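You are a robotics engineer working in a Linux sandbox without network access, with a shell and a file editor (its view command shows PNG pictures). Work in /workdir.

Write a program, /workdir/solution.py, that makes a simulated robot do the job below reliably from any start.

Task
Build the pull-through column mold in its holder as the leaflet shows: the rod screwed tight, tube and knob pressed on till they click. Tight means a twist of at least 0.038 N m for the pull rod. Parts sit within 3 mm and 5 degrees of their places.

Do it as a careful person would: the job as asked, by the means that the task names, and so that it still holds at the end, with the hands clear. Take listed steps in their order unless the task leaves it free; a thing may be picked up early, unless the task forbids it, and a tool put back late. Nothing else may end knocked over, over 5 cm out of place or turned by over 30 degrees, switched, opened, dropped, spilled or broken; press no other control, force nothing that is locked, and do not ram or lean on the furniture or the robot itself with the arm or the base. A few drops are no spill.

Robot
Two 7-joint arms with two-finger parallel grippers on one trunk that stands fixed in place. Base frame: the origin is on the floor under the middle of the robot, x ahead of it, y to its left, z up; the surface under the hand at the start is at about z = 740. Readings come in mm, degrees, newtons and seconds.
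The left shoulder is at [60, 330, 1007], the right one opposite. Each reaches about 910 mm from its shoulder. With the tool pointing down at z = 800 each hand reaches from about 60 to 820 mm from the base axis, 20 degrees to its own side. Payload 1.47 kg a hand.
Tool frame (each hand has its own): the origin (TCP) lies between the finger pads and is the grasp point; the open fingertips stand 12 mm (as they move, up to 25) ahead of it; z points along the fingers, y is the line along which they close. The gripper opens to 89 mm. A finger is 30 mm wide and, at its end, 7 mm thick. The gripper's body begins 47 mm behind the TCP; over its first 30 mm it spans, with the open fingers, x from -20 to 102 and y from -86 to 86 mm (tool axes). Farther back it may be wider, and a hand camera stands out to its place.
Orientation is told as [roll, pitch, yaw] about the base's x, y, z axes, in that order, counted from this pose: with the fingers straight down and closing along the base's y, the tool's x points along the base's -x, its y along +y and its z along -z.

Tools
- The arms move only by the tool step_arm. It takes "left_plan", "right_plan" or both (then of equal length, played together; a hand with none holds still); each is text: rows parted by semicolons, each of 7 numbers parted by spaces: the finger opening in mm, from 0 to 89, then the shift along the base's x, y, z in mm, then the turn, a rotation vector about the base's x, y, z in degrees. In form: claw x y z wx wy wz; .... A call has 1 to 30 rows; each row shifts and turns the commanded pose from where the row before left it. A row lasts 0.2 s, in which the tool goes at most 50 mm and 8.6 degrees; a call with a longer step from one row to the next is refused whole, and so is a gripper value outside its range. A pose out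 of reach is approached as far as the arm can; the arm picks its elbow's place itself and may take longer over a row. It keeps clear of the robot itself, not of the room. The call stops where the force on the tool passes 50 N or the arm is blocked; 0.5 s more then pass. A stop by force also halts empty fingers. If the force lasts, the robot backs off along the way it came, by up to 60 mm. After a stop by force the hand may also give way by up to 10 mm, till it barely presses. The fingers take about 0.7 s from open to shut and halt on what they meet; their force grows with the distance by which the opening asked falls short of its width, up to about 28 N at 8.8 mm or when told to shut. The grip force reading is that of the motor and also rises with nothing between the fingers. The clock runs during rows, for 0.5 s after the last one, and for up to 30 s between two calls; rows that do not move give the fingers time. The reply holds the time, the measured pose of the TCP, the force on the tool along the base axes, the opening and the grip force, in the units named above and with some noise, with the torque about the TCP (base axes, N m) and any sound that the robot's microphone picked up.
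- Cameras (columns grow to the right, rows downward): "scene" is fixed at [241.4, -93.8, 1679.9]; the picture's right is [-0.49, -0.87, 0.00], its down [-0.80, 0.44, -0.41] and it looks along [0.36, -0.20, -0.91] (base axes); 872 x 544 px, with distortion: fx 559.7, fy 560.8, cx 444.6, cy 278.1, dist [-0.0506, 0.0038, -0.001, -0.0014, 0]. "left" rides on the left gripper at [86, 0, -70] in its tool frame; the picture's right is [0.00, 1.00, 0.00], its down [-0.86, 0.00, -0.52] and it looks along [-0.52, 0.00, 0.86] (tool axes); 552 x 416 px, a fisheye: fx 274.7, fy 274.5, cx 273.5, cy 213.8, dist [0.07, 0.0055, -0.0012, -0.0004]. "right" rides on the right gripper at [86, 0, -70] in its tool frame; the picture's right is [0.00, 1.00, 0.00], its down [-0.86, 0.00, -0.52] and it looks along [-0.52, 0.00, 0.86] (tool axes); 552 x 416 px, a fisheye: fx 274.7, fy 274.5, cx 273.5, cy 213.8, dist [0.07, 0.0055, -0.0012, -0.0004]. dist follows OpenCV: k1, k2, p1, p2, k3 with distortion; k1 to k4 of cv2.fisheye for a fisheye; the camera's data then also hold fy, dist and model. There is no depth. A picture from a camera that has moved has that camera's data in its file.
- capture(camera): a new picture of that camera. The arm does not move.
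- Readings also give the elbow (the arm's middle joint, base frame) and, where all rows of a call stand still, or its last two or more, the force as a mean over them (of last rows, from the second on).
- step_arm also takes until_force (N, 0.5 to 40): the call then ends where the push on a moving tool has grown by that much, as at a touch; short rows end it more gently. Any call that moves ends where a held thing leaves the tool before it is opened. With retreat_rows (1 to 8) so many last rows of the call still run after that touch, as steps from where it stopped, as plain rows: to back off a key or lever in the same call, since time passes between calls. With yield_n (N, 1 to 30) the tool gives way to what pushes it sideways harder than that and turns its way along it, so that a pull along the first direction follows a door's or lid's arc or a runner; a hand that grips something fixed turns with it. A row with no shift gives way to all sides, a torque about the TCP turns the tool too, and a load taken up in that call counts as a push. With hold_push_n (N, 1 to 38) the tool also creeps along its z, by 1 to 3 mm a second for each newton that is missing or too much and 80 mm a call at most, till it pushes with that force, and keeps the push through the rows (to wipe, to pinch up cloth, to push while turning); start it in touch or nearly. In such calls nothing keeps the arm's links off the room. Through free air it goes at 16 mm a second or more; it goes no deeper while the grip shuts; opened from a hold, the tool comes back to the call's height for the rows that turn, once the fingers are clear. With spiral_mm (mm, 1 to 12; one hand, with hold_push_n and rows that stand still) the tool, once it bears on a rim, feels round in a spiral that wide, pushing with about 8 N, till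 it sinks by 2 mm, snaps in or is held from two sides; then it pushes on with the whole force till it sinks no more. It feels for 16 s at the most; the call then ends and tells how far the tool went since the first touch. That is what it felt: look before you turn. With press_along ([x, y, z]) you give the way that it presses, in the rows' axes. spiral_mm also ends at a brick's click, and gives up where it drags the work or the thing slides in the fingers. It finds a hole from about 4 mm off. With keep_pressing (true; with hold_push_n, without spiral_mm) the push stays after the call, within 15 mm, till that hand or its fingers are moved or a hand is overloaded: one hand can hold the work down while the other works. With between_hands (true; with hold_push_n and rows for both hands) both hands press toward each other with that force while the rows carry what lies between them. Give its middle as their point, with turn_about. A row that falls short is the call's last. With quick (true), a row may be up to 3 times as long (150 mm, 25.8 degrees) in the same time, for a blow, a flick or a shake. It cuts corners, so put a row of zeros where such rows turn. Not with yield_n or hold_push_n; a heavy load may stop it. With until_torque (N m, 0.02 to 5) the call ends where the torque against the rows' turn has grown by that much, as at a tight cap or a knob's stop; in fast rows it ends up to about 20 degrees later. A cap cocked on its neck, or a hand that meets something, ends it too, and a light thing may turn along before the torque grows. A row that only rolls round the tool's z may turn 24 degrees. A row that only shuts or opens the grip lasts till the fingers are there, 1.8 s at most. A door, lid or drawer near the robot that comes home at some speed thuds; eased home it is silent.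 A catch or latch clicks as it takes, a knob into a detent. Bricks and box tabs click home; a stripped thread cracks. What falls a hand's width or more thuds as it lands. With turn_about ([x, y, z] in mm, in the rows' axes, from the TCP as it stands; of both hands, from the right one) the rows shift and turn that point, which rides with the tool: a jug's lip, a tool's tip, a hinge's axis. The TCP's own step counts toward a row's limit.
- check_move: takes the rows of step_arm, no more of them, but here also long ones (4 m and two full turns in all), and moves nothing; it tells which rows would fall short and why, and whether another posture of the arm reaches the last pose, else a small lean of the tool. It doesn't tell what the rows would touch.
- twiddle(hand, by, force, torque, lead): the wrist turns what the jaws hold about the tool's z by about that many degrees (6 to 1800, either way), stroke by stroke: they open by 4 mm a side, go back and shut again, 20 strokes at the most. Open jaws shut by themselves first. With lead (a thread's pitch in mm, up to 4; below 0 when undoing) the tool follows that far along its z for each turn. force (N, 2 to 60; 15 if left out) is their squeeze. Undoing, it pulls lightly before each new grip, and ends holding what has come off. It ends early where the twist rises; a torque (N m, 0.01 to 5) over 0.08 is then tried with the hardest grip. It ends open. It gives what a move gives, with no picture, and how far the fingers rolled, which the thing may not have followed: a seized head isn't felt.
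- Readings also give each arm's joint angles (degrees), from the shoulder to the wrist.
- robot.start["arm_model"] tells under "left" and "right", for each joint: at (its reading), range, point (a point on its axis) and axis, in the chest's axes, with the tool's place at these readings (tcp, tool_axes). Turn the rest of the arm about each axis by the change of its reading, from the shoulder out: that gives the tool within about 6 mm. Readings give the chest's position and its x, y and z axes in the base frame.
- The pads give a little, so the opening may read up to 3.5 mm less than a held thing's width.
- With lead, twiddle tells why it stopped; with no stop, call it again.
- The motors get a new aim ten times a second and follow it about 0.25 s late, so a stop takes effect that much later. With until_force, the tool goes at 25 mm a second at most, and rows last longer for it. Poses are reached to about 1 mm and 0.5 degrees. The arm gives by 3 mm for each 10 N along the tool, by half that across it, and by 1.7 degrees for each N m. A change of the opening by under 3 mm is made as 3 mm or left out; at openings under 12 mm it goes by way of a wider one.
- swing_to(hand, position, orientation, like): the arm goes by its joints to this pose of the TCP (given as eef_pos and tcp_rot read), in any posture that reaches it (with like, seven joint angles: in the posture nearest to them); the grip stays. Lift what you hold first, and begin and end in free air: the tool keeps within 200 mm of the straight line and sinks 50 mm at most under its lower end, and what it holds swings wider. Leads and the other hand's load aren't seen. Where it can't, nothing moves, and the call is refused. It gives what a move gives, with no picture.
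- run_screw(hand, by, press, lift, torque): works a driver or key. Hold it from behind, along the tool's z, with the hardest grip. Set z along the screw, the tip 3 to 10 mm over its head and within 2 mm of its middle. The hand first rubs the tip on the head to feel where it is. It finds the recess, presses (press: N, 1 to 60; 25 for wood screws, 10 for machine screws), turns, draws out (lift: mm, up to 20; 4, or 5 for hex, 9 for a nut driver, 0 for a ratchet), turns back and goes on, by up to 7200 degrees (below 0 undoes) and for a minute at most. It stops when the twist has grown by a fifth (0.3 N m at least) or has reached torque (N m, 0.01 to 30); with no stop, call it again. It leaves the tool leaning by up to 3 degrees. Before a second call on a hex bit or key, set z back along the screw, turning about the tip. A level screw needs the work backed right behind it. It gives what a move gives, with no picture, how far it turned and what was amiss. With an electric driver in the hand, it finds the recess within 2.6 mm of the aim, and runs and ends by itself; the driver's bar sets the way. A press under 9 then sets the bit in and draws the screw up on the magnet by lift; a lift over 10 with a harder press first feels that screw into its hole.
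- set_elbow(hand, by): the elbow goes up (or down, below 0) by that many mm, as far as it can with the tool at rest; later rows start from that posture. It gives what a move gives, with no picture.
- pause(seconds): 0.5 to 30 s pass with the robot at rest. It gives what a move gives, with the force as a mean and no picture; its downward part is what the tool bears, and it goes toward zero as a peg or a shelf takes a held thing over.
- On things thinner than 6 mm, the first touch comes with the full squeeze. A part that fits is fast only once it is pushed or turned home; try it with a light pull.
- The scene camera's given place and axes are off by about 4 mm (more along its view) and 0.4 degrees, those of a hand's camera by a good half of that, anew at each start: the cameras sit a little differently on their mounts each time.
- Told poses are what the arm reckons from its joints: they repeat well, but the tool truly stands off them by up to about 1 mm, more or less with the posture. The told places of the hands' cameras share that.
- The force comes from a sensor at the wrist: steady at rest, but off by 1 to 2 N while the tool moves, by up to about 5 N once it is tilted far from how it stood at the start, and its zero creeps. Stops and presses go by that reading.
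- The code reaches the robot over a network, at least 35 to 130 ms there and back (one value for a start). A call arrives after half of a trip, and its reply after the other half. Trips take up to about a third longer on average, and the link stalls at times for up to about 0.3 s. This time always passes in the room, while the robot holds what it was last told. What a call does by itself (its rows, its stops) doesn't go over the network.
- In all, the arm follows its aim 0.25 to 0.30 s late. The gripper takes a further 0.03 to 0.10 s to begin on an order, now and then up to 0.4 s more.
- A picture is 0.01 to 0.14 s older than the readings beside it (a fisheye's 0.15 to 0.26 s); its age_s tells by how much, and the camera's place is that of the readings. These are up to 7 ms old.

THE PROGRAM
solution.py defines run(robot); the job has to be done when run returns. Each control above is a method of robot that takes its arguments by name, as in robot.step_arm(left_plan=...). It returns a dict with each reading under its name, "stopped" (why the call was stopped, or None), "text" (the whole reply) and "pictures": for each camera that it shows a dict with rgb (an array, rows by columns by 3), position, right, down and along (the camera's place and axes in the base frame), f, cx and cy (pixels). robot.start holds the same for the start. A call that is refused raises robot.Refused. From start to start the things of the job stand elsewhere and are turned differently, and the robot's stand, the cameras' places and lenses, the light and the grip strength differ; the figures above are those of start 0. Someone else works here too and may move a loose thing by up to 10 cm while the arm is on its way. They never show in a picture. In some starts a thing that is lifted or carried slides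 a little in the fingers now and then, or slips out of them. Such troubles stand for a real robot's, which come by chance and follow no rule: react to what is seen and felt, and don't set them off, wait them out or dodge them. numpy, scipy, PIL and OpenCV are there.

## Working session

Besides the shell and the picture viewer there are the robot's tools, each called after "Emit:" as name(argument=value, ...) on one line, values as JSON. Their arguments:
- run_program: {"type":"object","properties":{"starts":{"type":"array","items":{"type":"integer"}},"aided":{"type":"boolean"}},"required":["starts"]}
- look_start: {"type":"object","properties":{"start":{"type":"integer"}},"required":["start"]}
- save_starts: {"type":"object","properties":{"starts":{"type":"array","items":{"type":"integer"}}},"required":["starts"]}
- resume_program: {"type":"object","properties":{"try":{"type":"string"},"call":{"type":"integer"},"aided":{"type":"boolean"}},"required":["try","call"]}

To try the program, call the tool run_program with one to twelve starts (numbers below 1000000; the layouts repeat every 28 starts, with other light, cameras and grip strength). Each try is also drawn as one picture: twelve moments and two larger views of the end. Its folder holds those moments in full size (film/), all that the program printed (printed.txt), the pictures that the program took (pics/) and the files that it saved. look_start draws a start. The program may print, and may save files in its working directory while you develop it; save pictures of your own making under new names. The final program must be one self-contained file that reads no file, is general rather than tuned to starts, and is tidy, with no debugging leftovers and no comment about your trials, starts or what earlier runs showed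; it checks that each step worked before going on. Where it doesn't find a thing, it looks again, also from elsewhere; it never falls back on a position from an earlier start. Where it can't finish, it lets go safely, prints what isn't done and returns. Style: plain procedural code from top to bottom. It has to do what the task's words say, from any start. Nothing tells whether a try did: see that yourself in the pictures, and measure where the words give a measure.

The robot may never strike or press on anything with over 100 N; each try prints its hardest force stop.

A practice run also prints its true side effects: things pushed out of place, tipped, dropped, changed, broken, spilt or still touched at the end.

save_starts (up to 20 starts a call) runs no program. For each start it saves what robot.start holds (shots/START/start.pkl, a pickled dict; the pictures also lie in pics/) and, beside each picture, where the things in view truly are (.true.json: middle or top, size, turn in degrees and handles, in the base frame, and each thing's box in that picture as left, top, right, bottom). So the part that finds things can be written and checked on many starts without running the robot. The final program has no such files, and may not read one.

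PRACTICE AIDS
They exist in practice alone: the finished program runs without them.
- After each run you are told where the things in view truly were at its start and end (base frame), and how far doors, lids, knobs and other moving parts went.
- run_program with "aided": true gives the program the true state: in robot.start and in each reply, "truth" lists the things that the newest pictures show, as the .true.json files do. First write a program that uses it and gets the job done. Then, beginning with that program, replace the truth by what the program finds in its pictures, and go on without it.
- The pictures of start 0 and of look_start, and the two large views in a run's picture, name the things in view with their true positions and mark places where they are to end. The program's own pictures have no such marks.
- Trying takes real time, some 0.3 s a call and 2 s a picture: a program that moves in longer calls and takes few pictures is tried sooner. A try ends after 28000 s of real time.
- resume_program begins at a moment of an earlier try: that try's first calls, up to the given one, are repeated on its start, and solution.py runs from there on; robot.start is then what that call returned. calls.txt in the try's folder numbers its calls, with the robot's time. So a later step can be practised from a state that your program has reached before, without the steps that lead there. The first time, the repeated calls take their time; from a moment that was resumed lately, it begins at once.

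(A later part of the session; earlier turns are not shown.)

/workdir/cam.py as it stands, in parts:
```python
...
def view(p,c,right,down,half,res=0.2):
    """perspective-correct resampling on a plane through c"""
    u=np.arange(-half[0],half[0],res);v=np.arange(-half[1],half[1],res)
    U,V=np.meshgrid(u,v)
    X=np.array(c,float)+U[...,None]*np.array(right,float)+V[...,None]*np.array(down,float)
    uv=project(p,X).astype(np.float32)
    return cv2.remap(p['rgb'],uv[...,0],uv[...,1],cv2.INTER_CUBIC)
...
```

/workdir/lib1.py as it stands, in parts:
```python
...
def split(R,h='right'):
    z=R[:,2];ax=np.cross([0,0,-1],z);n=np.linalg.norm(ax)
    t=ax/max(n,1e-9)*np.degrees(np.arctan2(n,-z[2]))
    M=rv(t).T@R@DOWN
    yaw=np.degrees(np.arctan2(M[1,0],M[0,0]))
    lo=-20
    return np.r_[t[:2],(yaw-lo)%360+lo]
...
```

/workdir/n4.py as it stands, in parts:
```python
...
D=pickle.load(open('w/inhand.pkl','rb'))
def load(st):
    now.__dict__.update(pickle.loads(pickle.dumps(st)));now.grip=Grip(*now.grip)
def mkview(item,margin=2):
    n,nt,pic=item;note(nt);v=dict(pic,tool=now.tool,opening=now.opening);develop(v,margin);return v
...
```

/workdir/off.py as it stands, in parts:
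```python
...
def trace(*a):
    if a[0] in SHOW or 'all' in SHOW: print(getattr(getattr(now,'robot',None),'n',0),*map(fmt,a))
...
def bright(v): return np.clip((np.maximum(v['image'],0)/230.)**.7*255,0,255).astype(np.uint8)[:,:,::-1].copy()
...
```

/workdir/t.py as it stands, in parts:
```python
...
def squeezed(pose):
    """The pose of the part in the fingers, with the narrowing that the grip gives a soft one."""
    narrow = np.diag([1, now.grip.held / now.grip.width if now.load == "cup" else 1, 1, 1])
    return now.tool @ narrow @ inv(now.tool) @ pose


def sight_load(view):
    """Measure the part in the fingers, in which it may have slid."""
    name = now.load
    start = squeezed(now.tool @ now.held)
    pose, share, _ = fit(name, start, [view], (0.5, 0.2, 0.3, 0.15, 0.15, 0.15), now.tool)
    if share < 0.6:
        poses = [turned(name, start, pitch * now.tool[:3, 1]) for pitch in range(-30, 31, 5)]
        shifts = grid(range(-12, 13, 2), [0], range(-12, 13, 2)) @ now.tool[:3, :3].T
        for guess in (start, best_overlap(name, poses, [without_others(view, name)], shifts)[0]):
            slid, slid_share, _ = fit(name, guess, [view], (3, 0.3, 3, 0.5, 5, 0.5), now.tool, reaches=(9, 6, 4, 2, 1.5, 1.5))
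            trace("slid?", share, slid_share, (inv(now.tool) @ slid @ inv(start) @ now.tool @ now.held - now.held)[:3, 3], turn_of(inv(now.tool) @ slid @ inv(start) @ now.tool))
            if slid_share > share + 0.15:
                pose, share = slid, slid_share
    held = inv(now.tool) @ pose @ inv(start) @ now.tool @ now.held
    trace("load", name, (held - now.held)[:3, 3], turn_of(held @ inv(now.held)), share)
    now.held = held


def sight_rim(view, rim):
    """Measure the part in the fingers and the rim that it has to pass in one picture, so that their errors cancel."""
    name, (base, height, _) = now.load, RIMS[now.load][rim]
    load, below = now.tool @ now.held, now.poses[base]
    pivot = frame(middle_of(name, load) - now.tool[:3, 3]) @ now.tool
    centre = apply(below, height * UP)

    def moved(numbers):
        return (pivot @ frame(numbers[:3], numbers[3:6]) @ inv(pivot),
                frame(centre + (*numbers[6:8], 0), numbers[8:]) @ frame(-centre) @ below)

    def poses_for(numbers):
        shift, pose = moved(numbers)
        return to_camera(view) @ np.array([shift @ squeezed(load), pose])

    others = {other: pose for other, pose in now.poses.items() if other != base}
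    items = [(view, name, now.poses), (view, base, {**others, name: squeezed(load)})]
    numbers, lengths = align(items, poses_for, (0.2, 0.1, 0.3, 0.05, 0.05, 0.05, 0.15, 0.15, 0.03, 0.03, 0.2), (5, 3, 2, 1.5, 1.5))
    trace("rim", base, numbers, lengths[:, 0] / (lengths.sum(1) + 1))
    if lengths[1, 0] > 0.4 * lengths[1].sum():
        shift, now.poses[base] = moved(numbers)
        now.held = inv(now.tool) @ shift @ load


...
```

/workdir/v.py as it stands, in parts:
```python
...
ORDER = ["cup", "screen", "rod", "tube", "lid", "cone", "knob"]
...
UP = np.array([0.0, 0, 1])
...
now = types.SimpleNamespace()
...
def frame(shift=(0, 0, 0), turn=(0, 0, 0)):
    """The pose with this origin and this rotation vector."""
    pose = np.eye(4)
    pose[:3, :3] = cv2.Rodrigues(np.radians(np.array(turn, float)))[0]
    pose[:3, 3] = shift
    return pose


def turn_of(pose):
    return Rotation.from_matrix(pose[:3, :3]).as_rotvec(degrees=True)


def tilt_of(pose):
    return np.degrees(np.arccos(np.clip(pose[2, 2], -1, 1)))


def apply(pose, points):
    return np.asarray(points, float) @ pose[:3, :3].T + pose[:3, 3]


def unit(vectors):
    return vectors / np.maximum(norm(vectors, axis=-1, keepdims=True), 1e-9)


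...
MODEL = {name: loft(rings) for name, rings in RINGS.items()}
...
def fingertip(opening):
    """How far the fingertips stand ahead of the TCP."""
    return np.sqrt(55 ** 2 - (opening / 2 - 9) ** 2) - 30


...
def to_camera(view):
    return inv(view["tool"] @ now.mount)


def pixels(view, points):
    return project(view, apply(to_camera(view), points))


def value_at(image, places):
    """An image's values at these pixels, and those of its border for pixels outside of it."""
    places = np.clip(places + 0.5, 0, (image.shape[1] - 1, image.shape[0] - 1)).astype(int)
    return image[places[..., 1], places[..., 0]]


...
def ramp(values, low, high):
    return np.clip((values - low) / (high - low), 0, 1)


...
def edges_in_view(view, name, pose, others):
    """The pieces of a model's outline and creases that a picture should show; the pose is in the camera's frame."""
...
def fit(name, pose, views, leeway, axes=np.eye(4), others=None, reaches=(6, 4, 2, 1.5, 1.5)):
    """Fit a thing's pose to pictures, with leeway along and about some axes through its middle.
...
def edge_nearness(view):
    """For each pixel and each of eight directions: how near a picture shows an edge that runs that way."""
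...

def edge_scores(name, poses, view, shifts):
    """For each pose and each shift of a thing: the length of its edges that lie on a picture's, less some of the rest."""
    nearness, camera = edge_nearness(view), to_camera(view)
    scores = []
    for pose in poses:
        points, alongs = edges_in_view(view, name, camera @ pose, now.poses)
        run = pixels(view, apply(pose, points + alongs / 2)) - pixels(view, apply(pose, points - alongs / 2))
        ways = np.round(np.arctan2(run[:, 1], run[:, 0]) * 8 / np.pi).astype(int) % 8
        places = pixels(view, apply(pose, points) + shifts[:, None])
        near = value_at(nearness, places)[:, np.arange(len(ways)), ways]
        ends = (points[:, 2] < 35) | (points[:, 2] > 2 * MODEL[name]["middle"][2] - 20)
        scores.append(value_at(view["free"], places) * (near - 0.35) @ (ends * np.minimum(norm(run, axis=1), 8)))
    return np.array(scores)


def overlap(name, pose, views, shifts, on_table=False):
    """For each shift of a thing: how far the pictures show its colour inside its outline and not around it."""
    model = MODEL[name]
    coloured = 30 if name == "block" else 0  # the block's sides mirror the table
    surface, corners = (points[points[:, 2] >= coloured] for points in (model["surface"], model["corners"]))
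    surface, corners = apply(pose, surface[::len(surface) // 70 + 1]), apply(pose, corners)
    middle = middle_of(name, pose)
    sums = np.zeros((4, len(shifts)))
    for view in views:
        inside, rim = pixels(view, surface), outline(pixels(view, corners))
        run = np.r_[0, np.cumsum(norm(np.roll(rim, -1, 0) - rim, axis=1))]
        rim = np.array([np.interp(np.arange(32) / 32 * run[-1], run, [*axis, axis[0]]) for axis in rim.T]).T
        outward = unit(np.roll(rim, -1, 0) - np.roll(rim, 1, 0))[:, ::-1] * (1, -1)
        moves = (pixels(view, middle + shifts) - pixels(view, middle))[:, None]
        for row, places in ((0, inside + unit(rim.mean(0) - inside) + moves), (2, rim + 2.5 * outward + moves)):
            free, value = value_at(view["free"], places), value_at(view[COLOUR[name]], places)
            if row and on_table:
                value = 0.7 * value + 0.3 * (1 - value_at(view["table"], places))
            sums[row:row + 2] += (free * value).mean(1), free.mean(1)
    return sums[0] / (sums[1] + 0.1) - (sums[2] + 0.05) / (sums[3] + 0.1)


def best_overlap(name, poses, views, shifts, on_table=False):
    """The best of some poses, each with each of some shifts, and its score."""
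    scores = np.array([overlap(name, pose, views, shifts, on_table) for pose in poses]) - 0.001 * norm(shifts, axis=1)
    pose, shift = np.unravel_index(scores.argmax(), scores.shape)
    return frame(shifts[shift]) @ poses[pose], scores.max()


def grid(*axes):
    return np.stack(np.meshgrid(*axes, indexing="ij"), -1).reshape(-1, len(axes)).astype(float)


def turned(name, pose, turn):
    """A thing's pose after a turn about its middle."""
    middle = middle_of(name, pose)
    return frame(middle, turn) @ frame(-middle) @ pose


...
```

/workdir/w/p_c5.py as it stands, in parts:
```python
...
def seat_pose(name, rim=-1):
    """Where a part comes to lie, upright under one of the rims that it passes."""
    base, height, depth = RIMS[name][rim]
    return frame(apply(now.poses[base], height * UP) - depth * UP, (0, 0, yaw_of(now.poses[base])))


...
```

```bash
cd /workdir && python - <<'E'
s=open('t.py').read()
a=s.index('def sight_load(view):');b=s.index('def sight_rim')
s=s[:a]+'''def sight_load(view):
    """Measure the part in the fingers; tells whether it has slid or turned in them."""
    name, axes = now.load, now.tool[:3, :3]
    start = squeezed(now.tool @ now.held)
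    pose, share, _ = fit(name, start, [view], (0.5, 0.2, 0.3, 0.15, 0.15, 0.15), now.tool)
    turns = grid(np.arange(-8, 9) * 85 / norm(MODEL[name]["half"]), range(-21, 22, 3) if name == "screen" else [0])
    poses = [turned(name, pose @ frame(turn=spin * UP), pitch * axes[:, 1]) for pitch, spin in turns]
    shifts = grid(range(-14, 15), [0], range(-12, 21)) @ axes.T
    pads = apply(now.tool, (fingertip(now.opening) - 10) * UP)
    slides = (np.array([apply(other @ inv(pose), pads) for other in poses])[:, None] + shifts - pads) @ axes
    rarity = np.hypot(norm(slides * (3, 0, 0.5), axis=2), norm(turns, axis=1)[:, None])
    scores = edge_scores(name, poses, view, shifts)
    best = np.unravel_index((scores - rarity).argmax(), scores.shape)
    slid = scores[best] - rarity[best] > 6 + 1.1 * max(scores[rarity < 0.01].max(), 0) - max(-scores[rarity < 0.01].max(), 0)
    trace("slid?", name, slid, scores[rarity < 0.01].max(), scores[best], rarity[best], slides[best], turns[best[0]], share)
    if slid:
        pose, share, _ = fit(name, frame(shifts[best[1]]) @ poses[best[0]], [view],
                             (0.5, 0.2, 0.5, 0.15, 0.5, 1.5 if name == "screen" else 0.15), now.tool, reaches=(3, 2, 1.5, 1.5))
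    held = inv(now.tool) @ pose @ inv(start) @ now.tool @ now.held
    trace("load", name, (held - now.held)[:3, 3], turn_of(held @ inv(now.held)), share)
    now.held = held
    return slid


'''+s[b:]
open('t.py','w').write(s)
E
cat > n7.py <<'E'
from n4 import *
import off
def job(i):
    d,st,seq=D[i];load(st);out=[]
    for k,item in enumerate(seq):
        v=mkview(item);L=[]
        off.trace=lambda *a:L.append(a)
        h0=(now.tool@now.held-seat_pose(now.load))[2,3]
        sight_load(v)
        out.append((now.load,i,k,d,item[0],h0,L[0],L[1],now.held.copy()))
    return out
if __name__=='__main__':
    with mp.Pool(2) as P: res=sum(P.map(job,range(len(D))),[])
    pickle.dump(res,open('w/inhand_res.pkl','wb'))
    for name in ORDER:
        rr=[r for r in res if r[0]==name];print(name,len(rr))
        for r in rr:
            a,b=r[6],r[7]
            if a[2] or a[4]-a[3]-a[5]>5: print('  ','SLID' if a[2] else '    ',r[1],r[2],r[3][:3]+r[3][9:],r[4],'h%.1f'%r[5],'%.0f>%.0f-%.0f'%a[3:6],a[6].round(1)[[0,2]],a[7].round(1),'%.2f>%.2f'%(a[8],b[4]))
E
OMP_NUM_THREADS=1 OPENBLAS_NUM_THREADS=1 timeout 570 python n7.py
```

```text
cup 64
        14 0 02111 41 h35.4 184>200-6 [-2.  3.] [0. 0.] 0.36>0.36
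        14 1 02111 54 h0.5 203>232-3 [-1.  1.] [0. 0.] 0.39>0.39
        21 0 02112 41 h36.0 430>438-2 [-0.4  1.1] [-2.  0.] 0.61>0.61
   SLID 21 1 02112 50 h-1.0 369>415-2 [-0.4  1.1] [-2.  0.] 0.60>0.55
        35 0 02114 41 h35.5 518>528-3 [-1.  1.] [0. 0.] 0.61>0.61
        63 1 0217 47 h-1.6 360>373-3 [-1.  1.] [0. 0.] 0.64>0.64
        84 0 0240 69 h35.1 296>315-3 [-0.7  1.1] [-2.  0.] 0.46>0.46
   SLID 84 1 0240 74 h1.1 236>299-3 [-0.7  1.1] [-2.  0.] 0.44>0.56
        89 0 0245 69 h35.3 338>361-3 [-1.  1.] [0. 0.] 0.54>0.54
        91 0 0247 90 h35.7 186>214-3 [-1.  1.] [0. 0.] 0.39>0.39
        98 0 0262 69 h34.8 279>290-3 [-1.  1.] [0. 0.] 0.42>0.42
        104 0 0265 69 h34.4 365>388-3 [-1.  1.] [0. 0.] 0.55>0.55
   SLID 134 0 02717 41 h34.3 264>304-3 [-1.  1.] [0. 0.] 0.54>0.60
   SLID 141 1 02718 46 h2.1 -4>335-1 [0. 2.] [0. 0.] 0.26>0.56
        153 0 02721 41 h35.9 353>369-3 [-1.  1.] [0. 0.] 0.56>0.56
   SLID 162 0 02723 41 h35.3 255>318-3 [-1.  1.] [0. 0.] 0.46>0.51
screen 70
        8 0 02110 66 h45.4 265>284-3 [-0.5  0. ] [2.7 0. ] 0.78>0.78
   SLID 8 1 02110 73 h1.5 90>135-20 [-3.7  3.3] [16.2  0. ] 0.51>0.26
   SLID 8 2 02110 83 h-1.2 40>118-3 [-0.6  0.9] [2.7 0. ] 0.55>0.32
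        15 0 02111 102 h45.0 210>221-3 [-0.5  0.1] [2.7 0. ] 0.65>0.65
        15 1 02111 109 h0.6 83>116-25 [-5.1  5.7] [18.9  0. ] 0.39>0.39
        22 0 02112 70 h45.3 215>236-3 [ 1. -1.] [0. 0.] 0.60>0.60
        29 0 02113 67 h45.2 255>285-5 [ 0.1 -0.9] [5.4 0. ] 0.63>0.63
   SLID 29 1 02113 72 h1.5 84>122-14 [-1.2 -0.8] [13.5  0. ] 0.45>0.47
   SLID 29 2 02113 78 h2.5 28>106-6 [-0.8  1.1] [5.4 0. ] 0.27>0.22
   SLID 36 0 02114 70 h45.1 219>257-5 [ 1.5 -0.9] [-2.7  0. ] 0.71>0.69
        36 1 02114 75 h2.3 196>207-3 [-0.4 -0. ] [2.7 0. ] 0.63>0.63
   SLID 43 0 0212 102 h44.7 189>228-9 [-2.3  0.9] [5.4 0. ] 0.67>0.66
        50 0 0213 73 h44.7 237>259-10 [ 1.6 -3. ] [8.1 0. ] 0.72>0.72
   SLID 50 1 0213 80 h0.9 82>127-23 [-4.1  3.2] [18.9  0. ] 0.52>0.40
   SLID 64 1 0217 73 h1.3 93>141-21 [-3.   2.6] [18.9  0. ] 0.65>0.38
        71 0 0218 97 h44.2 277>285-3 [ 1. -1.] [0. 0.] 0.76>0.76
   SLID 85 1 0240 127 h0.5 76>133-30 [-6.7  4.6] [21.6  0. ] 0.33>0.53
   SLID 88 1 0241 177 h-0.3 53>110-30 [-6.8  5.5] [21.6  0. ] 0.50>0.28
        90 1 0245 162 h-0.2 67>76-3 [-1.  1.] [0. 0.] 0.52>0.52
        94 1 0260 166 h0.4 76>85-3 [-1.  1.] [0. 0.] 0.44>0.44
        96 1 0261 104 h-0.2 75>90-6 [-2.  2.] [0. 0.] 0.48>0.48
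   SLID 99 1 0262 198 h-0.1 56>83-6 [-2.  2.] [0. 0.] 0.40>0.48
        110 1 0266 131 h0.1 84>119-30 [-6.6  5.9] [21.6  0. ] 0.42>0.42
        120 0 02715 69 h44.8 268>290-3 [-0.5 -0. ] [2.7 0. ] 0.85>0.85
        142 0 02718 67 h44.6 274>292-8 [-2.  2.] [5.4 0. ] 0.81>0.81
        142 1 02718 76 h-0.2 80>91-6 [-0.1  0.1] [-5.4  3. ] 0.52>0.52
   SLID 145 0 02719 66 h45.0 64>259-9 [-1.  1.] [0. 9.] 0.37>0.86
   SLID 145 1 02719 73 h-0.6 10>88-23 [ 2.1 -4.3] [21.6 -6. ] 0.24>0.29
   SLID 145 2 02719 111 h4.3 -9>54-17 [ 2.9 -7.8] [-8.1 12. ] 0.20>0.49
        154 1 02721 71 h-0.0 82>117-27 [-5.5  4.9] [21.6  0. ] 0.54>0.54
   SLID 161 0 02722 70 h44.7 15>226-9 [-0.1 -0. ] [0. 9.] 0.29>0.78
        161 1 02722 77 h0.5 89>107-5 [ 1.5 -2. ] [-2.7  0. ] 0.40>0.40
   SLID 161 2 02722 116 h7.3 -19>66-7 [ 0.4 -4. ] [-2.7  6. ] 0.17>0.69
   SLID 163 0 02723 66 h45.0 95>288-3 [-1. -3.] [0. 0.] 0.46>0.77
        163 1 02723 73 h-0.5 72>84-4 [-1.  1.] [ 0. -3.] 0.57>0.57
   SLID 180 1 02726 73 h-1.2 11>52-8 [-2.5 -1. ] [-2.7  0. ] 0.32>0.62
rod 55
        58 0 0216 101 h28.6 27>34-1 [0.1 0. ] [1.1 0. ] 0.74>0.74
        58 1 0216 106 h-0.9 20>29-4 [-0.8  1.1] [3.3 0. ] 0.72>0.72
   SLID 86 0 0240 254 h28.6 16>37-2 [ 0. -3.] [0. 0.] 0.62>0.75
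        86 2 0240 331 h7.1 19>29-1 [-0.1  0. ] [-1.1  0. ] 0.72>0.72
   SLID 95 0 0260 216 h28.8 18>63-8 [1.5 7.6] [5.5 0. ] 0.72>0.86
        95 1 0260 256 h-7.9 45>55-1 [ 0.2 -1.2] [1.1 0. ] 0.74>0.74
        115 0 0267 159 h29.3 11>29-12 [-0.4 15.1] [-8.8  0. ] 0.71>0.71
   SLID 115 1 0267 164 h1.3 11>21-1 [0.1 1.3] [-1.1  0. ] 0.49>0.58
   SLID 121 0 02715 100 h29.0 10>36-6 [ 0. 12.] [0. 0.] 0.55>0.73
   SLID 122 0 02715 188 h28.9 33>57-1 [0. 2.] [0. 0.] 0.64>0.75
   SLID 143 0 02718 96 h28.4 9>34-6 [-1. 11.] [0. 0.] 0.75>0.86
   SLID 164 0 02723 93 h29.1 -7>26-7 [ 0. 14.] [0. 0.] 0.65>0.80
tube 75
        10 1 02110 161 h29.7 172>183-4 [ 1.3 -1.2] [-1.4  0. ] 0.98>0.98
   SLID 10 2 02110 174 h-0.4 86>113-2 [ 0.3 -1.2] [-1.4  0. ] 0.94>0.94
   SLID 24 2 02112 156 h0.0 87>117-3 [ 0.7 -1.5] [-2.8  0. ] 0.97>0.99
   SLID 38 2 02114 157 h-0.6 94>122-6 [ 1.7 -2.5] [-2.8  0. ] 0.94>0.84
        45 0 0212 172 h185.0 169>186-10 [ 3.  -2.8] [-4.2  0. ] 1.00>1.00
   SLID 45 2 0212 190 h0.0 96>130-5 [ 1.  -2.8] [-4.2  0. ] 0.95>0.86
   SLID 52 2 0213 153 h4.8 45>144-22 [-7.  -0.5] [5.6 0. ] 0.76>0.56
        59 2 0216 154 h-1.7 182>192-1 [-0.1  0.5] [1.4 0. ] 0.80>0.80
   SLID 66 0 0217 137 h185.0 158>194-4 [ 1.3 -1.3] [-1.4  0. ] 0.97>0.85
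        66 1 0217 142 h30.2 173>184-4 [ 1.3 -1.3] [-1.4  0. ] 0.83>0.83
   SLID 66 2 0217 155 h-0.3 93>120-2 [-0.7 -0.3] [-1.4  0. ] 0.92>0.96
   SLID 100 2 0262 306 h-0.5 97>135-11 [-2.6  4.4] [6.9 0. ] 0.96>0.70
        111 1 0266 230 h29.9 274>293-1 [ 0.1 -0.5] [-1.4  0. ] 0.69>0.69
        111 2 0266 237 h-2.0 155>166-1 [ 0.1 -0.5] [-1.4  0. ] 0.67>0.67
   SLID 123 2 02715 249 h-0.1 93>117-3 [ 0.7 -1.5] [-2.8  0. ] 0.94>0.96
   SLID 130 2 02716 161 h0.3 104>132-5 [ 1.  -2.7] [-4.2  0. ] 1.00>0.67
        137 2 02717 151 h-0.3 99>118-7 [-1.8  2.1] [4.2 0. ] 0.96>0.96
   SLID 149 1 02720 144 h29.1 43>176-9 [2.5 5.7] [2.8 0. ] 0.53>0.82
        156 2 02721 144 h-1.5 177>201-4 [-1.1  1.4] [2.8 0. ] 0.84>0.84
   SLID 175 0 02725 138 h186.0 -42>267-5 [-1.3  2.1] [-2.8  0. ] 0.29>0.89
   SLID 175 1 02725 143 h29.3 -20>252-6 [2. 5.] [0. 0.] 0.56>0.88
        175 2 02725 148 h-0.7 191>200-3 [-1.  1.] [0. 0.] 0.87>0.87
   SLID 182 2 02726 150 h1.9 109>228-6 [-2.  1.] [0. 0.] 0.41>0.64
lid 72
   SLID 18 0 02111 239 h92.1 94>260-9 [-3.  5.] [0. 0.] 0.38>0.86
   SLID 32 0 02113 228 h91.7 94>225-9 [-3.  5.] [0. 0.] 0.40>0.79
   SLID 53 2 0213 434 h-0.8 89>125-18 [ 1.6 11. ] [16.5  0. ] 0.98>0.44
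   SLID 106 0 0265 292 h92.3 74>101-3 [-0.5  0. ] [2.4 0. ] 0.28>0.41
        106 1 0265 296 h21.0 81>89-3 [-0.5  1. ] [2.4 0. ] 0.40>0.40
   SLID 106 2 0265 301 h1.8 60>93-5 [0. 0.] [4.7 0. ] 0.42>0.43
   SLID 124 0 02715 291 h91.7 93>264-6 [-2.  4.] [0. 0.] 0.43>0.91
   SLID 138 0 02717 193 h92.3 59>211-10 [-0.  -2.1] [9.5 0. ] 0.30>0.67
        138 2 02717 202 h2.1 170>185-5 [-1.5  2.5] [-2.4  0. ] 0.73>0.73
cone 63
        26 0 02112 225 h90.2 232>242-3 [-1.  1.] [0. 0.] 0.60>0.60
        54 0 0213 454 h90.3 250>264-7 [-2.2  2.9] [-2.  0.] 0.54>0.54
        113 0 0266 364 h90.3 152>174-5 [-1.3  1. ] [-2.  0.] 0.37>0.37
   SLID 113 1 0266 380 h13.0 162>191-6 [ 2. -3.] [0. 0.] 0.46>0.52
        118 0 0267 372 h89.6 196>207-3 [-1.  1.] [0. 0.] 0.50>0.50
        158 1 02721 226 h15.6 240>251-2 [-0.4  1.4] [-2.  0.] 0.49>0.49
        158 2 02721 230 h1.5 221>236-2 [-0.4  1.4] [-2.  0.] 0.53>0.53
        184 1 02726 341 h14.1 240>260-4 [-1.3  1. ] [-2.  0.] 0.57>0.57
   SLID 184 2 02726 379 h12.6 -15>256-9 [-1.3  1.1] [-8.  0.] 0.17>0.70
knob 44
        20 0 02111 298 h34.0 80>90-3 [ 1. -1.] [0. 0.] 0.77>0.77
        41 1 02114 309 h-1.8 72>82-3 [ 1. -1.] [0. 0.] 0.62>0.62
```

```bash
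cd /workdir && python - <<'E'
s=open('t.py').read()
a=s.index('def sight_load(view):');b=s.index('def sight_rim')
s=s[:a]+'''def slid_pose(view, start, fitted):
    """The pose into which the part in the fingers has slid, if the picture fits that far better than another one."""
    name, axes = now.load, now.tool[:3, :3]
    spins = range(-21, 22, 3) if name == "screen" else [0]
    turns = grid(np.arange(-10, 11) * 85 / norm(MODEL[name]["half"]), spins)
    poses = [turned(name, start @ frame(turn=spin * UP), pitch * axes[:, 1]) for pitch, spin in turns]
    shifts = grid(range(-15, 16), [0], range(-12, 21)) @ axes.T
    pads = apply(now.tool, (fingertip(now.opening) - 10) * UP)
    slides = (np.array([apply(pose @ inv(start), pads) for pose in poses])[:, None] + shifts - pads) @ axes
    scores = edge_scores(name, poses, view, shifts) - norm(slides * (3, 0, 0.5), axis=2) - (norm(turns, axis=1)[:, None] / 4) ** 2
    pose, shift = np.unravel_index(scores.argmax(), scores.shape)
    unmoved = edge_scores(name, [start, fitted], view, np.zeros((1, 3))).max()
    trace("slid?", name, unmoved, scores.max(), slides[pose, shift], turns[pose])
    return frame(shifts[shift]) @ poses[pose] if scores.max() > 5 + max(unmoved, 1.4 * unmoved) else None


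def sight_load(view):
    """Measure the part in the fingers; tells whether it has slid in them."""
    name, start = now.load, squeezed(now.tool @ now.held)
    axes = np.eye(4)
    axes[:3, :3] = np.c_[np.cross(now.tool[:3, 1], start[:3, 2]), now.tool[:3, 1], start[:3, 2]]
    leeway = (0.5, 0.2, 0.3, 0.15, 0.15, 1 if name == "screen" else 0.15)
    pose, share, _ = fit(name, start, [view], leeway, axes)
    guess, slid = slid_pose(view, start, pose), False
    if guess is not None:
        other, more, _ = fit(name, guess, [view], leeway, axes, reaches=(3, 2, 1.5, 1.5))
        pose, slid = (other, True) if more > share - 0.05 else (pose, False)
    held = inv(now.tool) @ pose @ inv(start) @ now.tool @ now.held
    trace("load", name, (held - now.held)[:3, 3], turn_of(held @ inv(now.held)), more if slid else share)
    now.held = held
    return slid


'''+s[b:]
open('t.py','w').write(s)
E
cat > n8.py <<'E'
"""synthetic slides: perturb the belief and see whether it is recovered"""
from n4 import *
import off
K=int(os.environ.get('K',0))
def job(i):
    d,st,seq=D[i];load(st);out=[]
    if len(seq)<=K: return out
    for k in range(K+1):
        v=mkview(seq[k]);sight_load(v)
    true=now.held.copy();name=now.load
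    pads=frame((fingertip(now.opening)-10)*UP)
    big=12 if name=='rod' else 5
    for z,p in ((big,0),(-4,0),(0,9),(0,-9),(big,5),(big/2,-5))[:2 if name=='screen' and i%3 else 6]:
        now.held=inv(pads@frame((0,0,z),(0,p,0))@inv(pads))@true
        sight_load(v)
        e=(now.tool@now.held-now.tool@true)[:3,3]
        out.append((name,i,z,p,norm(e[:2]),e[2],tilt_of(inv(true)@now.held)))
    return out
if __name__=='__main__':
    names=sys.argv[1].split(',')
    idx=[i for i,x in enumerate(D) if x[1]['load'] in names]
    with mp.Pool(2) as P: res=sum(P.map(job,idx),[])
    for name in names:
        for case in sorted({r[2:4] for r in res if r[0]==name}):
            rr=[r for r in res if r[0]==name and r[2:4]==case];E=np.array([r[4:] for r in rr])
            print(name,case,len(rr),'xy',np.percentile(E[:,0],[50,80,100]).round(1),'z',np.percentile(abs(E[:,1]),[50,80,100]).round(1),'tilt',np.percentile(E[:,2],[50,80,100]).round(1),[r[1] for r in rr if r[4]>2.5 or abs(r[5])>2.5])
E
OMP_NUM_THREADS=1 OPENBLAS_NUM_THREADS=1 timeout 570 python n8.py rod,cup,tube,lid,cone,knob
```

```text
rod (-4, 0) 26 xy [0.2 2.6 7.3] z [ 0.   1.9 12. ] tilt [0.1 1.1 3.3] [23, 58, 65, 86, 95, 122, 155, 164]
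rod (0, -9) 26 xy [ 5.   9.8 27.2] z [0.5 1.3 2.1] tilt [ 2.4  4.6 12.3] [2, 16, 23, 30, 37, 58, 65, 79, 129, 136, 143, 155, 174, 181]
rod (0, 9) 26 xy [ 0.8  1.5 21.8] z [ 0.5  0.7 12.6] tilt [0.3 0.9 9. ] [115, 122, 164]
rod (6.0, -5) 26 xy [ 1.3  3.  10.3] z [ 0.9  1.8 12.7] tilt [0.6 1.7 5. ] [16, 23, 58, 136, 143, 164]
rod (12, 0) 26 xy [ 0.5  2.6 10.6] z [ 0.7  2.  19.7] tilt [0.1 2.2 5.5] [16, 23, 30, 58, 121, 136, 155, 164]
rod (12, 5) 26 xy [0.5 1.  9.9] z [ 1.   1.8 12.4] tilt [0.6 0.6 5. ] [23, 181]
cup (-4, 0) 32 xy [0.3 0.8 1.8] z [0.3 0.9 3.6] tilt [0.1 0.1 1.9] [91, 144]
cup (0, -9) 32 xy [1.  1.2 1.7] z [0.9 1.2 1.6] tilt [0.9 1.  1.1] []
cup (0, 9) 32 xy [1.  1.2 1.7] z [0.9 1.1 1.6] tilt [0.9 1.  1.1] []
cup (2.5, -5) 32 xy [1.3 1.5 2.8] z [1.2 1.4 2.8] tilt [0.9 1.  5.1] [56]
cup (5, 0) 32 xy [0.3 0.7 1.4] z [0.3 0.9 1.3] tilt [0.1 0.1 1.9] []
cup (5, 5) 32 xy [1.  1.6 1.9] z [0.9 1.3 1.8] tilt [0.9 1.  1.1] []
tube (-4, 0) 25 xy [0.1 0.2 1.7] z [0.  0.7 3.4] tilt [0.1 0.4 4.3] [130]
tube (0, -9) 25 xy [0.5 0.9 5.6] z [ 0.4  1.1 14. ] tilt [ 0.7  2.  18.7] [3, 73]
tube (0, 9) 25 xy [ 0.4  0.7 13.8] z [0.4 0.9 5.6] tilt [0.7 3.3 9.1] [3, 111, 156]
tube (2.5, -5) 25 xy [0.4 0.6 1.2] z [0.6 0.9 4.8] tilt [0.8 2.2 4.7] [3]
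tube (5, 0) 25 xy [0.1 0.2 2.1] z [0.  0.3 1. ] tilt [0.1 0.4 2.8] []
tube (5, 5) 25 xy [0.5 1.2 2.3] z [0.6 1.6 4.6] tilt [1.9 5.  5. ] [111]
lid (-4, 0) 24 xy [0.1 0.2 2. ] z [0.1 0.2 2.7] tilt [0.1 0.1 2.4] [138]
lid (0, -9) 24 xy [ 0.4  1.1 14.7] z [0.5 1.2 9.3] tilt [ 0.4  1.8 18.5] [53, 138]
lid (0, 9) 24 xy [0.3 1.2 3.2] z [0.3 0.6 4.1] tilt [0.4 1.9 4.2] [138]
lid (2.5, -5) 24 xy [0.3 0.4 2.7] z [0.3 0.4 3. ] tilt [0.2 0.3 5. ] [106, 138]
lid (5, 0) 24 xy [0.1 0.2 1.7] z [0.1 0.2 1.1] tilt [0.1 0.1 4.7] []
lid (5, 5) 24 xy [0.6 0.7 2. ] z [0.8 0.9 2.1] tilt [0.3 0.3 4.4] []
cone (-4, 0) 24 xy [2.2 2.4 5.6] z [3.  3.3 3.5] tilt [0.1 0.1 8. ] [19, 26, 33, 40, 54, 61, 68, 82, 107, 113, 118, 125, 132, 139, 158, 177, 184]
cone (0, -9) 24 xy [1.8 2.3 5.7] z [0.9 1.6 2. ] tilt [1. 1. 9.] [5, 82, 151]
cone (0, 9) 24 xy [1.5 2.3 5.9] z [0.9 1.6 2.7] tilt [1. 1. 9.] [75, 102, 113, 158]
cone (2.5, -5) 24 xy [2.  2.6 3.1] z [1.5 2.1 2.5] tilt [1.  1.1 5. ] [5, 82, 118, 151, 158, 184]
cone (5, 0) 24 xy [0.2 1.  3.3] z [0.2 0.8 2. ] tilt [0.1 0.1 4. ] [54, 113]
cone (5, 5) 24 xy [1.6 1.8 2.8] z [1.  1.2 2.3] tilt [0.9 1.  3. ] [26, 118]
knob (-4, 0) 22 xy [0.1 0.8 1. ] z [0.1 0.9 1.2] tilt [0.  0.  4.3] []
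knob (0, -9) 22 xy [1.8 1.9 2. ] z [0.4 0.6 1.4] tilt [9. 9. 9.] []
knob (0, 9) 22 xy [0.1 0.2 1.8] z [0.1 0.4 1.3] tilt [0.3 0.4 9. ] []
knob (2.5, -5) 22 xy [0.5 0.9 1.4] z [0.6 1.3 1.4] tilt [0.7 0.7 3.6] []
knob (5, 0) 22 xy [0.1 0.8 1. ] z [0.1 1.  1.3] tilt [0.  0.  0.1] []
knob (5, 5) 22 xy [0.2 0.8 1. ] z [0.1 1.  1.2] tilt [0.7 0.7 0.7] []
```

```bash
cd /workdir && cat > n9.py <<'E'
from n4 import *
idx=[i for i,(d,st,seq) in enumerate(D) if st['load']=='rod']
top=[];tip=[]
for i in idx:
    d,st,seq=D[i];load(st);v=mkview(seq[0]);sight_load(v);pose=now.tool@now.held
    for L,z,hw,hh,zz in ((top,147,11,55,4),(tip,5,11,32,4)):
        c=pixels(v,apply(pose,(0,0,z)));M=np.array([[zz,0,zz*hw-zz*c[0]],[0,zz,zz*hh-zz*c[1]]])
        im=cv2.warpAffine(bright(v),M,(2*zz*hw,2*zz*hh),flags=cv2.INTER_CUBIC)
        cam=inv(to_camera(v))[:3,3];s=unit((inv(pose)@np.r_[cam,1])[:3]*(1,1,0))
        for p in ((4*s[0],4*s[1],145),(2.5*s[0],2.5*s[1],155),(-2.5*s[0],-2.5*s[1],155),(4*s[0],4*s[1],10),(2.5*s[0],2.5*s[1],0)):
            u=M[:,:2]@pixels(v,apply(pose,p))+M[:,2];cv2.line(im,(0,int(u[1])),(10,int(u[1])),(0,255,0),1)
        cv2.putText(im,str(i),(2,12),0,.45,(255,255,255));L.append(im)
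rows=[np.vstack([np.hstack(top[k:k+13]),np.hstack(tip[k:k+13])]) for k in (0,13)]
cv2.imwrite('w/a.png',np.vstack(rows))
E
python n9.py
```

```text
(no output)
```

View /workdir/w/a.png

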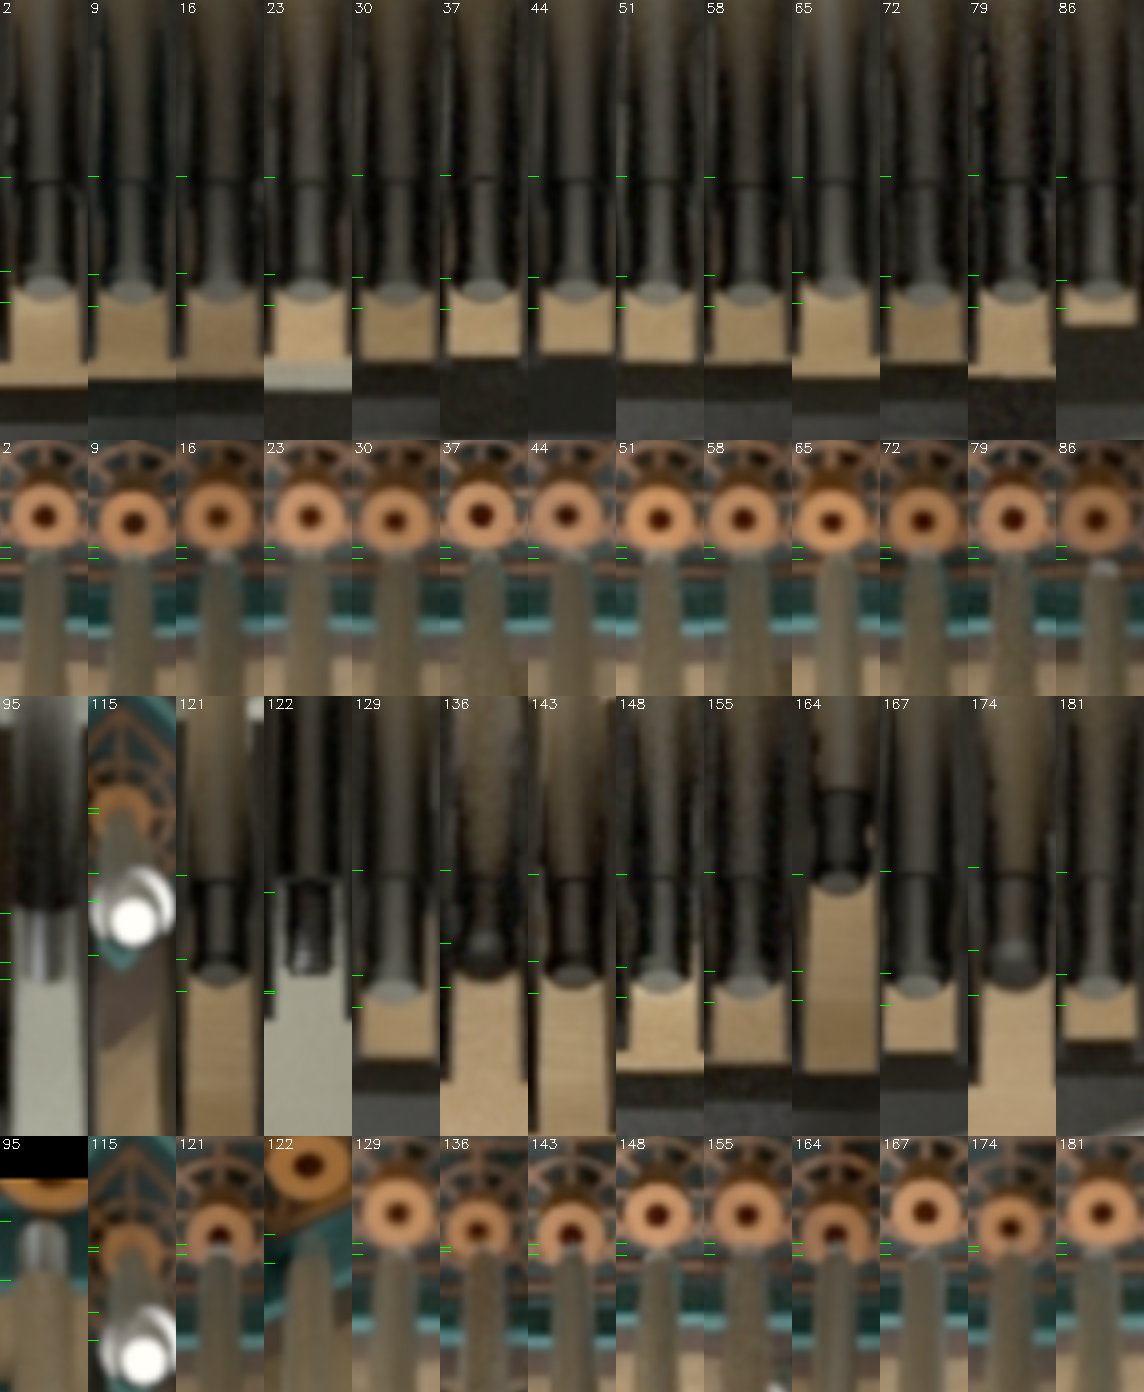

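```bash
cd /workdir && python - <<'E'
s=open('v.py').read()
a=s.index('def edge_scores');b=s.index('def overlap(')
s=s[:a]+s[b:]
s=s.replace('''def best_overlap(''','''def rod_ends(pose, view, shifts):
    """For each shift of the rod, which has no colour of its own: how clearly a picture shows both its ends over the cup."""
    def along(image, heights):
        return value_at(image, pixels(view, apply(pose, np.outer(heights, UP)) + shifts[:, None])).mean(1)

    coloured = np.maximum(view["teal"], view["orange"])
    contrast = norm(along(view["image"], (150, 152)) - along(view["image"], (158.5, 160)), axis=1)
    return (along(view["free"], [160]) * ramp(contrast, 10, 60)
            + along(coloured, range(-16, -2, 2)) - along(coloured, range(6, 34, 4)))


def likeness(name, poses, view, shifts):
    """For each pose and each shift of a part: how well its edges and its colour agree with a picture, in pixels of edge."""
    nearness, camera = edge_nearness(view), to_camera(view)
    scores = []
    for pose in poses:
        points, alongs = edges_in_view(view, name, camera @ pose, now.poses)
        run = pixels(view, apply(pose, points + alongs / 2)) - pixels(view, apply(pose, points - alongs / 2))
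        ways = np.round(np.arctan2(run[:, 1], run[:, 0]) * 8 / np.pi).astype(int) % 8
        places = pixels(view, apply(pose, points) + shifts[:, None])
        near = value_at(view["free"], places) * (value_at(nearness, places)[:, np.arange(len(ways)), ways] - 0.35)
        lengths = np.minimum(norm(run, axis=1), 8)
        if name == "rod":
            scores.append(near @ (lengths * (np.abs(points[:, 2] - 85) > 50)) + 25 * rod_ends(pose, view, shifts))
        else:
            scores.append(near @ lengths + 100 * overlap(name, pose, [view], shifts))
    return np.array(scores)


def best_overlap(''')
open('v.py','w').write(s)
s=open('t.py').read()
s=s.replace('edge_scores','likeness')
s=s.replace('''    return frame(shifts[shift]) @ poses[pose] if scores.max() > 5 + max(unmoved, 1.4 * unmoved) else None''','''    return frame(shifts[shift]) @ poses[pose] if scores.max() > unmoved + 5 + 0.2 * abs(unmoved) else None''')
s=s.replace('''fit(name, guess, [view], leeway, axes, reaches=(3, 2, 1.5, 1.5))''','''fit(name, guess, [view], np.add(leeway, (0, 0, 0, 0, 20 / MODEL[name]["half"][2], 0)), axes, reaches=(3, 2, 1.5, 1.5))''')
open('t.py','w').write(s)
E
OMP_NUM_THREADS=1 OPENBLAS_NUM_THREADS=1 timeout 570 python n8.py rod,tube,lid,knob
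```

```text
rod (-4, 0) 26 xy [2.6 3.9 4.8] z [0.2 1.  3.3] tilt [1.1 2.2 2.2] [2, 16, 37, 51, 72, 79, 86, 95, 115, 122, 129, 136, 148, 155, 174, 181]
rod (0, -9) 26 xy [ 2.6  5.5 30.2] z [0.5 1.3 1.5] tilt [ 1.3  2.5 11.3] [2, 16, 37, 51, 65, 72, 79, 115, 129, 136, 148, 155, 174, 181]
rod (0, 9) 26 xy [ 2.1  3.7 21.8] z [0.6 1.3 2.3] tilt [1.2 1.9 8.9] [2, 30, 37, 51, 79, 115, 129, 148, 155, 174, 181]
rod (6.0, -5) 26 xy [ 2.8  4.3 10.4] z [0.9 1.6 6.5] tilt [1.6 1.8 6.1] [2, 16, 30, 37, 51, 72, 79, 115, 129, 136, 148, 155, 174, 181]
rod (12, 0) 26 xy [2.7 3.9 4.8] z [0.9 2.  2.9] tilt [2.  2.2 3.2] [2, 16, 30, 37, 51, 65, 72, 79, 86, 115, 129, 136, 148, 155, 174, 181]
rod (12, 5) 26 xy [ 2.1  3.  28.2] z [0.9 1.8 7.6] tilt [ 1.5  1.6 11.7] [2, 37, 51, 58, 65, 72, 79, 86, 115, 129, 148, 174]
tube (-4, 0) 25 xy [0.1 0.1 1.7] z [0.  0.1 0.9] tilt [0.1 0.3 1.2] []
tube (0, -9) 25 xy [0.2 0.6 5.5] z [ 0.1  0.5 14. ] tilt [ 0.5  1.3 18.6] [3, 73]
tube (0, 9) 25 xy [0.2 0.3 0.9] z [0.2 0.3 5.3] tilt [0.6 0.7 1.6] [3]
tube (2.5, -5) 25 xy [0.2 0.5 8.1] z [ 0.2  0.7 13.3] tilt [ 0.6  1.6 19. ] [3, 73]
tube (5, 0) 25 xy [0.1 0.1 1. ] z [0.  0.1 0.3] tilt [0.2 0.3 1. ] []
tube (5, 5) 25 xy [0.3 0.5 1. ] z [0.1 0.5 2. ] tilt [0.5 1.5 5. ] []
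lid (-4, 0) 24 xy [0.1 0.2 2.6] z [0.1 0.2 3.7] tilt [0.2 0.4 3.1] [138]
lid (0, -9) 24 xy [0.6 1.3 3.2] z [0.7 1.2 4.5] tilt [0.3 1.1 3.9] [138]
lid (0, 9) 24 xy [0.2 1.  1.9] z [0.2 0.6 2.5] tilt [0.3 0.8 3.2] []
lid (2.5, -5) 24 xy [0.4 0.5 2.7] z [0.4 0.5 2.3] tilt [0.3 0.6 5. ] [106]
lid (5, 0) 24 xy [0.1 0.2 1.7] z [0.1 0.2 1.4] tilt [0.2 0.4 3.9] []
lid (5, 5) 24 xy [0.7 0.7 1.9] z [0.8 0.8 1.8] tilt [0.3 0.7 3.6] []
knob (-4, 0) 22 xy [0.3 0.7 1.2] z [0.1 1.  1.2] tilt [0.8 0.9 1.7] []
knob (0, -9) 22 xy [1.8 1.9 2. ] z [0.4 1.  1.4] tilt [9. 9. 9.] []
knob (0, 9) 22 xy [0.3 0.7 2.2] z [0.  0.4 1.3] tilt [0.9 1.2 9. ] []
knob (2.5, -5) 22 xy [0.6 0.7 1.3] z [0.5 0.7 1.5] tilt [0.6 0.9 1.4] []
knob (5, 0) 22 xy [0.2 0.8 1.2] z [0.1 1.  1.2] tilt [0.7 0.9 1.1] []
knob (5, 5) 22 xy [0.2 0.8 1.1] z [0.1 1.  1.2] tilt [0.5 0.9 1.3] []
```

```bash
cd /workdir && cat > n10.py <<'E'
from n4 import *
import off
idx=[i for i,(d,st,seq) in enumerate(D) if st['load']=='rod']
A=[];B=[]
for i in idx:
    d,st,seq=D[i];load(st);v=mkview(seq[0]);pose=now.tool@now.held
    z={121:12,143:10,164:14,86:-3}.get(i,0);pose=frame(z*now.tool[:3,2])@pose
    top=apply(pose,155*UP)
    P=[frame(top,p*now.tool[:3,1])@frame(-top)@pose for p in np.arange(-5,5.1,.5)]
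    s=likeness('rod',P,v,np.zeros((1,3)))[:,0];r=np.array([25*rod_ends(p,v,np.zeros((1,3)))[0] for p in P])
    A.append(s-r-(s-r)[10]);B.append(r-r[10])
    if i in(2,37,115,129,136,155,174,181,86,95): print(i,A[-1].round().astype(int).tolist(),'\n   ',B[-1].round().astype(int).tolist())
print(np.median(A,0).round());print(np.median(B,0).round())
print(pixels(v,P[0][:3,3]),pixels(v,P[-1][:3,3]))
E
python n10.py
```

```text
2 [-20, -19, -18, -18, -18, -15, -14, -12, -8, -5, 0, 0, -2, -3, -5, -7, -5, -4, -5, -9, -8] 
    [-6, -6, -6, -6, -6, -6, -6, -6, -6, -5, 0, 7, 12, 17, 19, 19, 14, 7, 2, 3, 4]
37 [-23, -23, -23, -21, -20, -17, -16, -15, -10, -7, 0, -2, -7, -9, -12, -13, -13, -11, -15, -14, -12] 
    [-5, -5, -5, -5, -5, -5, -5, -5, -5, -3, 0, 7, 13, 18, 20, 18, 12, 6, 2, 3, 4]
86 [-16, -16, -16, -14, -15, -14, -13, -11, -8, -2, 0, 1, 1, -1, -6, -9, -9, -5, -7, -11, -12] 
    [-11, -11, -11, -11, -6, -6, -6, -6, -6, -4, 0, 6, 13, 18, 19, 19, 18, 14, 13, 11, 8]
95 [-13, -11, -11, -10, -9, -8, -8, -5, 2, 6, 0, -7, -6, 0, -1, 0, 1, -2, -1, 5, 7] 
    [-4, -4, -4, -4, -4, -4, -4, -4, -4, -1, 0, 3, 5, 7, 10, 12, 14, 16, 17, 20, 21]
115 [-15, -15, -15, -14, -15, -14, -12, -9, -9, -5, 0, 0, -5, -4, -1, -2, -5, -2, 0, 2, 1] 
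    [-3, -3, -3, -3, -3, -3, -3, -3, -3, 0, 0, 0, 5, 21, 11, 3, 5, 7, 1, 11, 20]
129 [-22, -22, -20, -19, -21, -18, -16, -11, -10, -5, 0, 0, -4, -3, -5, -5, -3, -4, -6, -9, -9] 
    [-7, -7, -7, -7, -7, -7, -7, -7, -7, -5, 0, 6, 12, 17, 18, 17, 13, 11, 7, 5, 5]
136 [-16, -16, -14, -12, -12, -10, -8, -7, -7, -2, 0, -4, -9, -13, -13, -9, -10, -9, -5, -4, -6] 
    [-3, -3, -3, -3, -3, -3, -3, -3, -3, -3, 0, 10, 21, 22, 18, 15, 11, 8, 4, -4, -15]
155 [-13, -11, -13, -12, -11, -7, -8, -7, -7, -4, 0, 3, 5, 3, -3, -1, 0, -4, -6, -5, -9] 
    [-7, -7, -7, -7, -7, -7, -7, -7, -7, -6, 0, 7, 14, 17, 18, 16, 12, 8, 7, 5, 3]
174 [-21, -19, -19, -17, -15, -14, -13, -9, -7, -2, 0, -4, -8, -11, -11, -8, -10, -14, -13, -10, -11] 
    [-4, -4, -4, -4, -4, -4, -4, -4, -4, -4, 0, 11, 18, 21, 18, 15, 11, 8, 4, -3, -15]
181 [-4, -4, -4, -5, -5, -5, -5, -4, -6, -3, 0, 1, -1, -5, -6, -4, -1, 0, 0, 0, 0] 
    [5, 5, 5, 4, 4, -8, -8, -8, -8, -6, 0, 6, 12, 16, 17, 16, 12, 9, 7, 5, 3]
[-16. -16. -14. -14. -14. -13. -11.  -9.  -7.  -3.   0.  -0.  -2.  -4.  -7.  -7.  -7.  -7.  -8. -10. -12.]
[-7. -7. -7. -7. -7. -7. -7. -7. -7. -5.  0.  7. 13. 17. 17. 15. 11.  7.  4.  3.  3.]
[273.43 186.7 ] [273.5  155.96]
```

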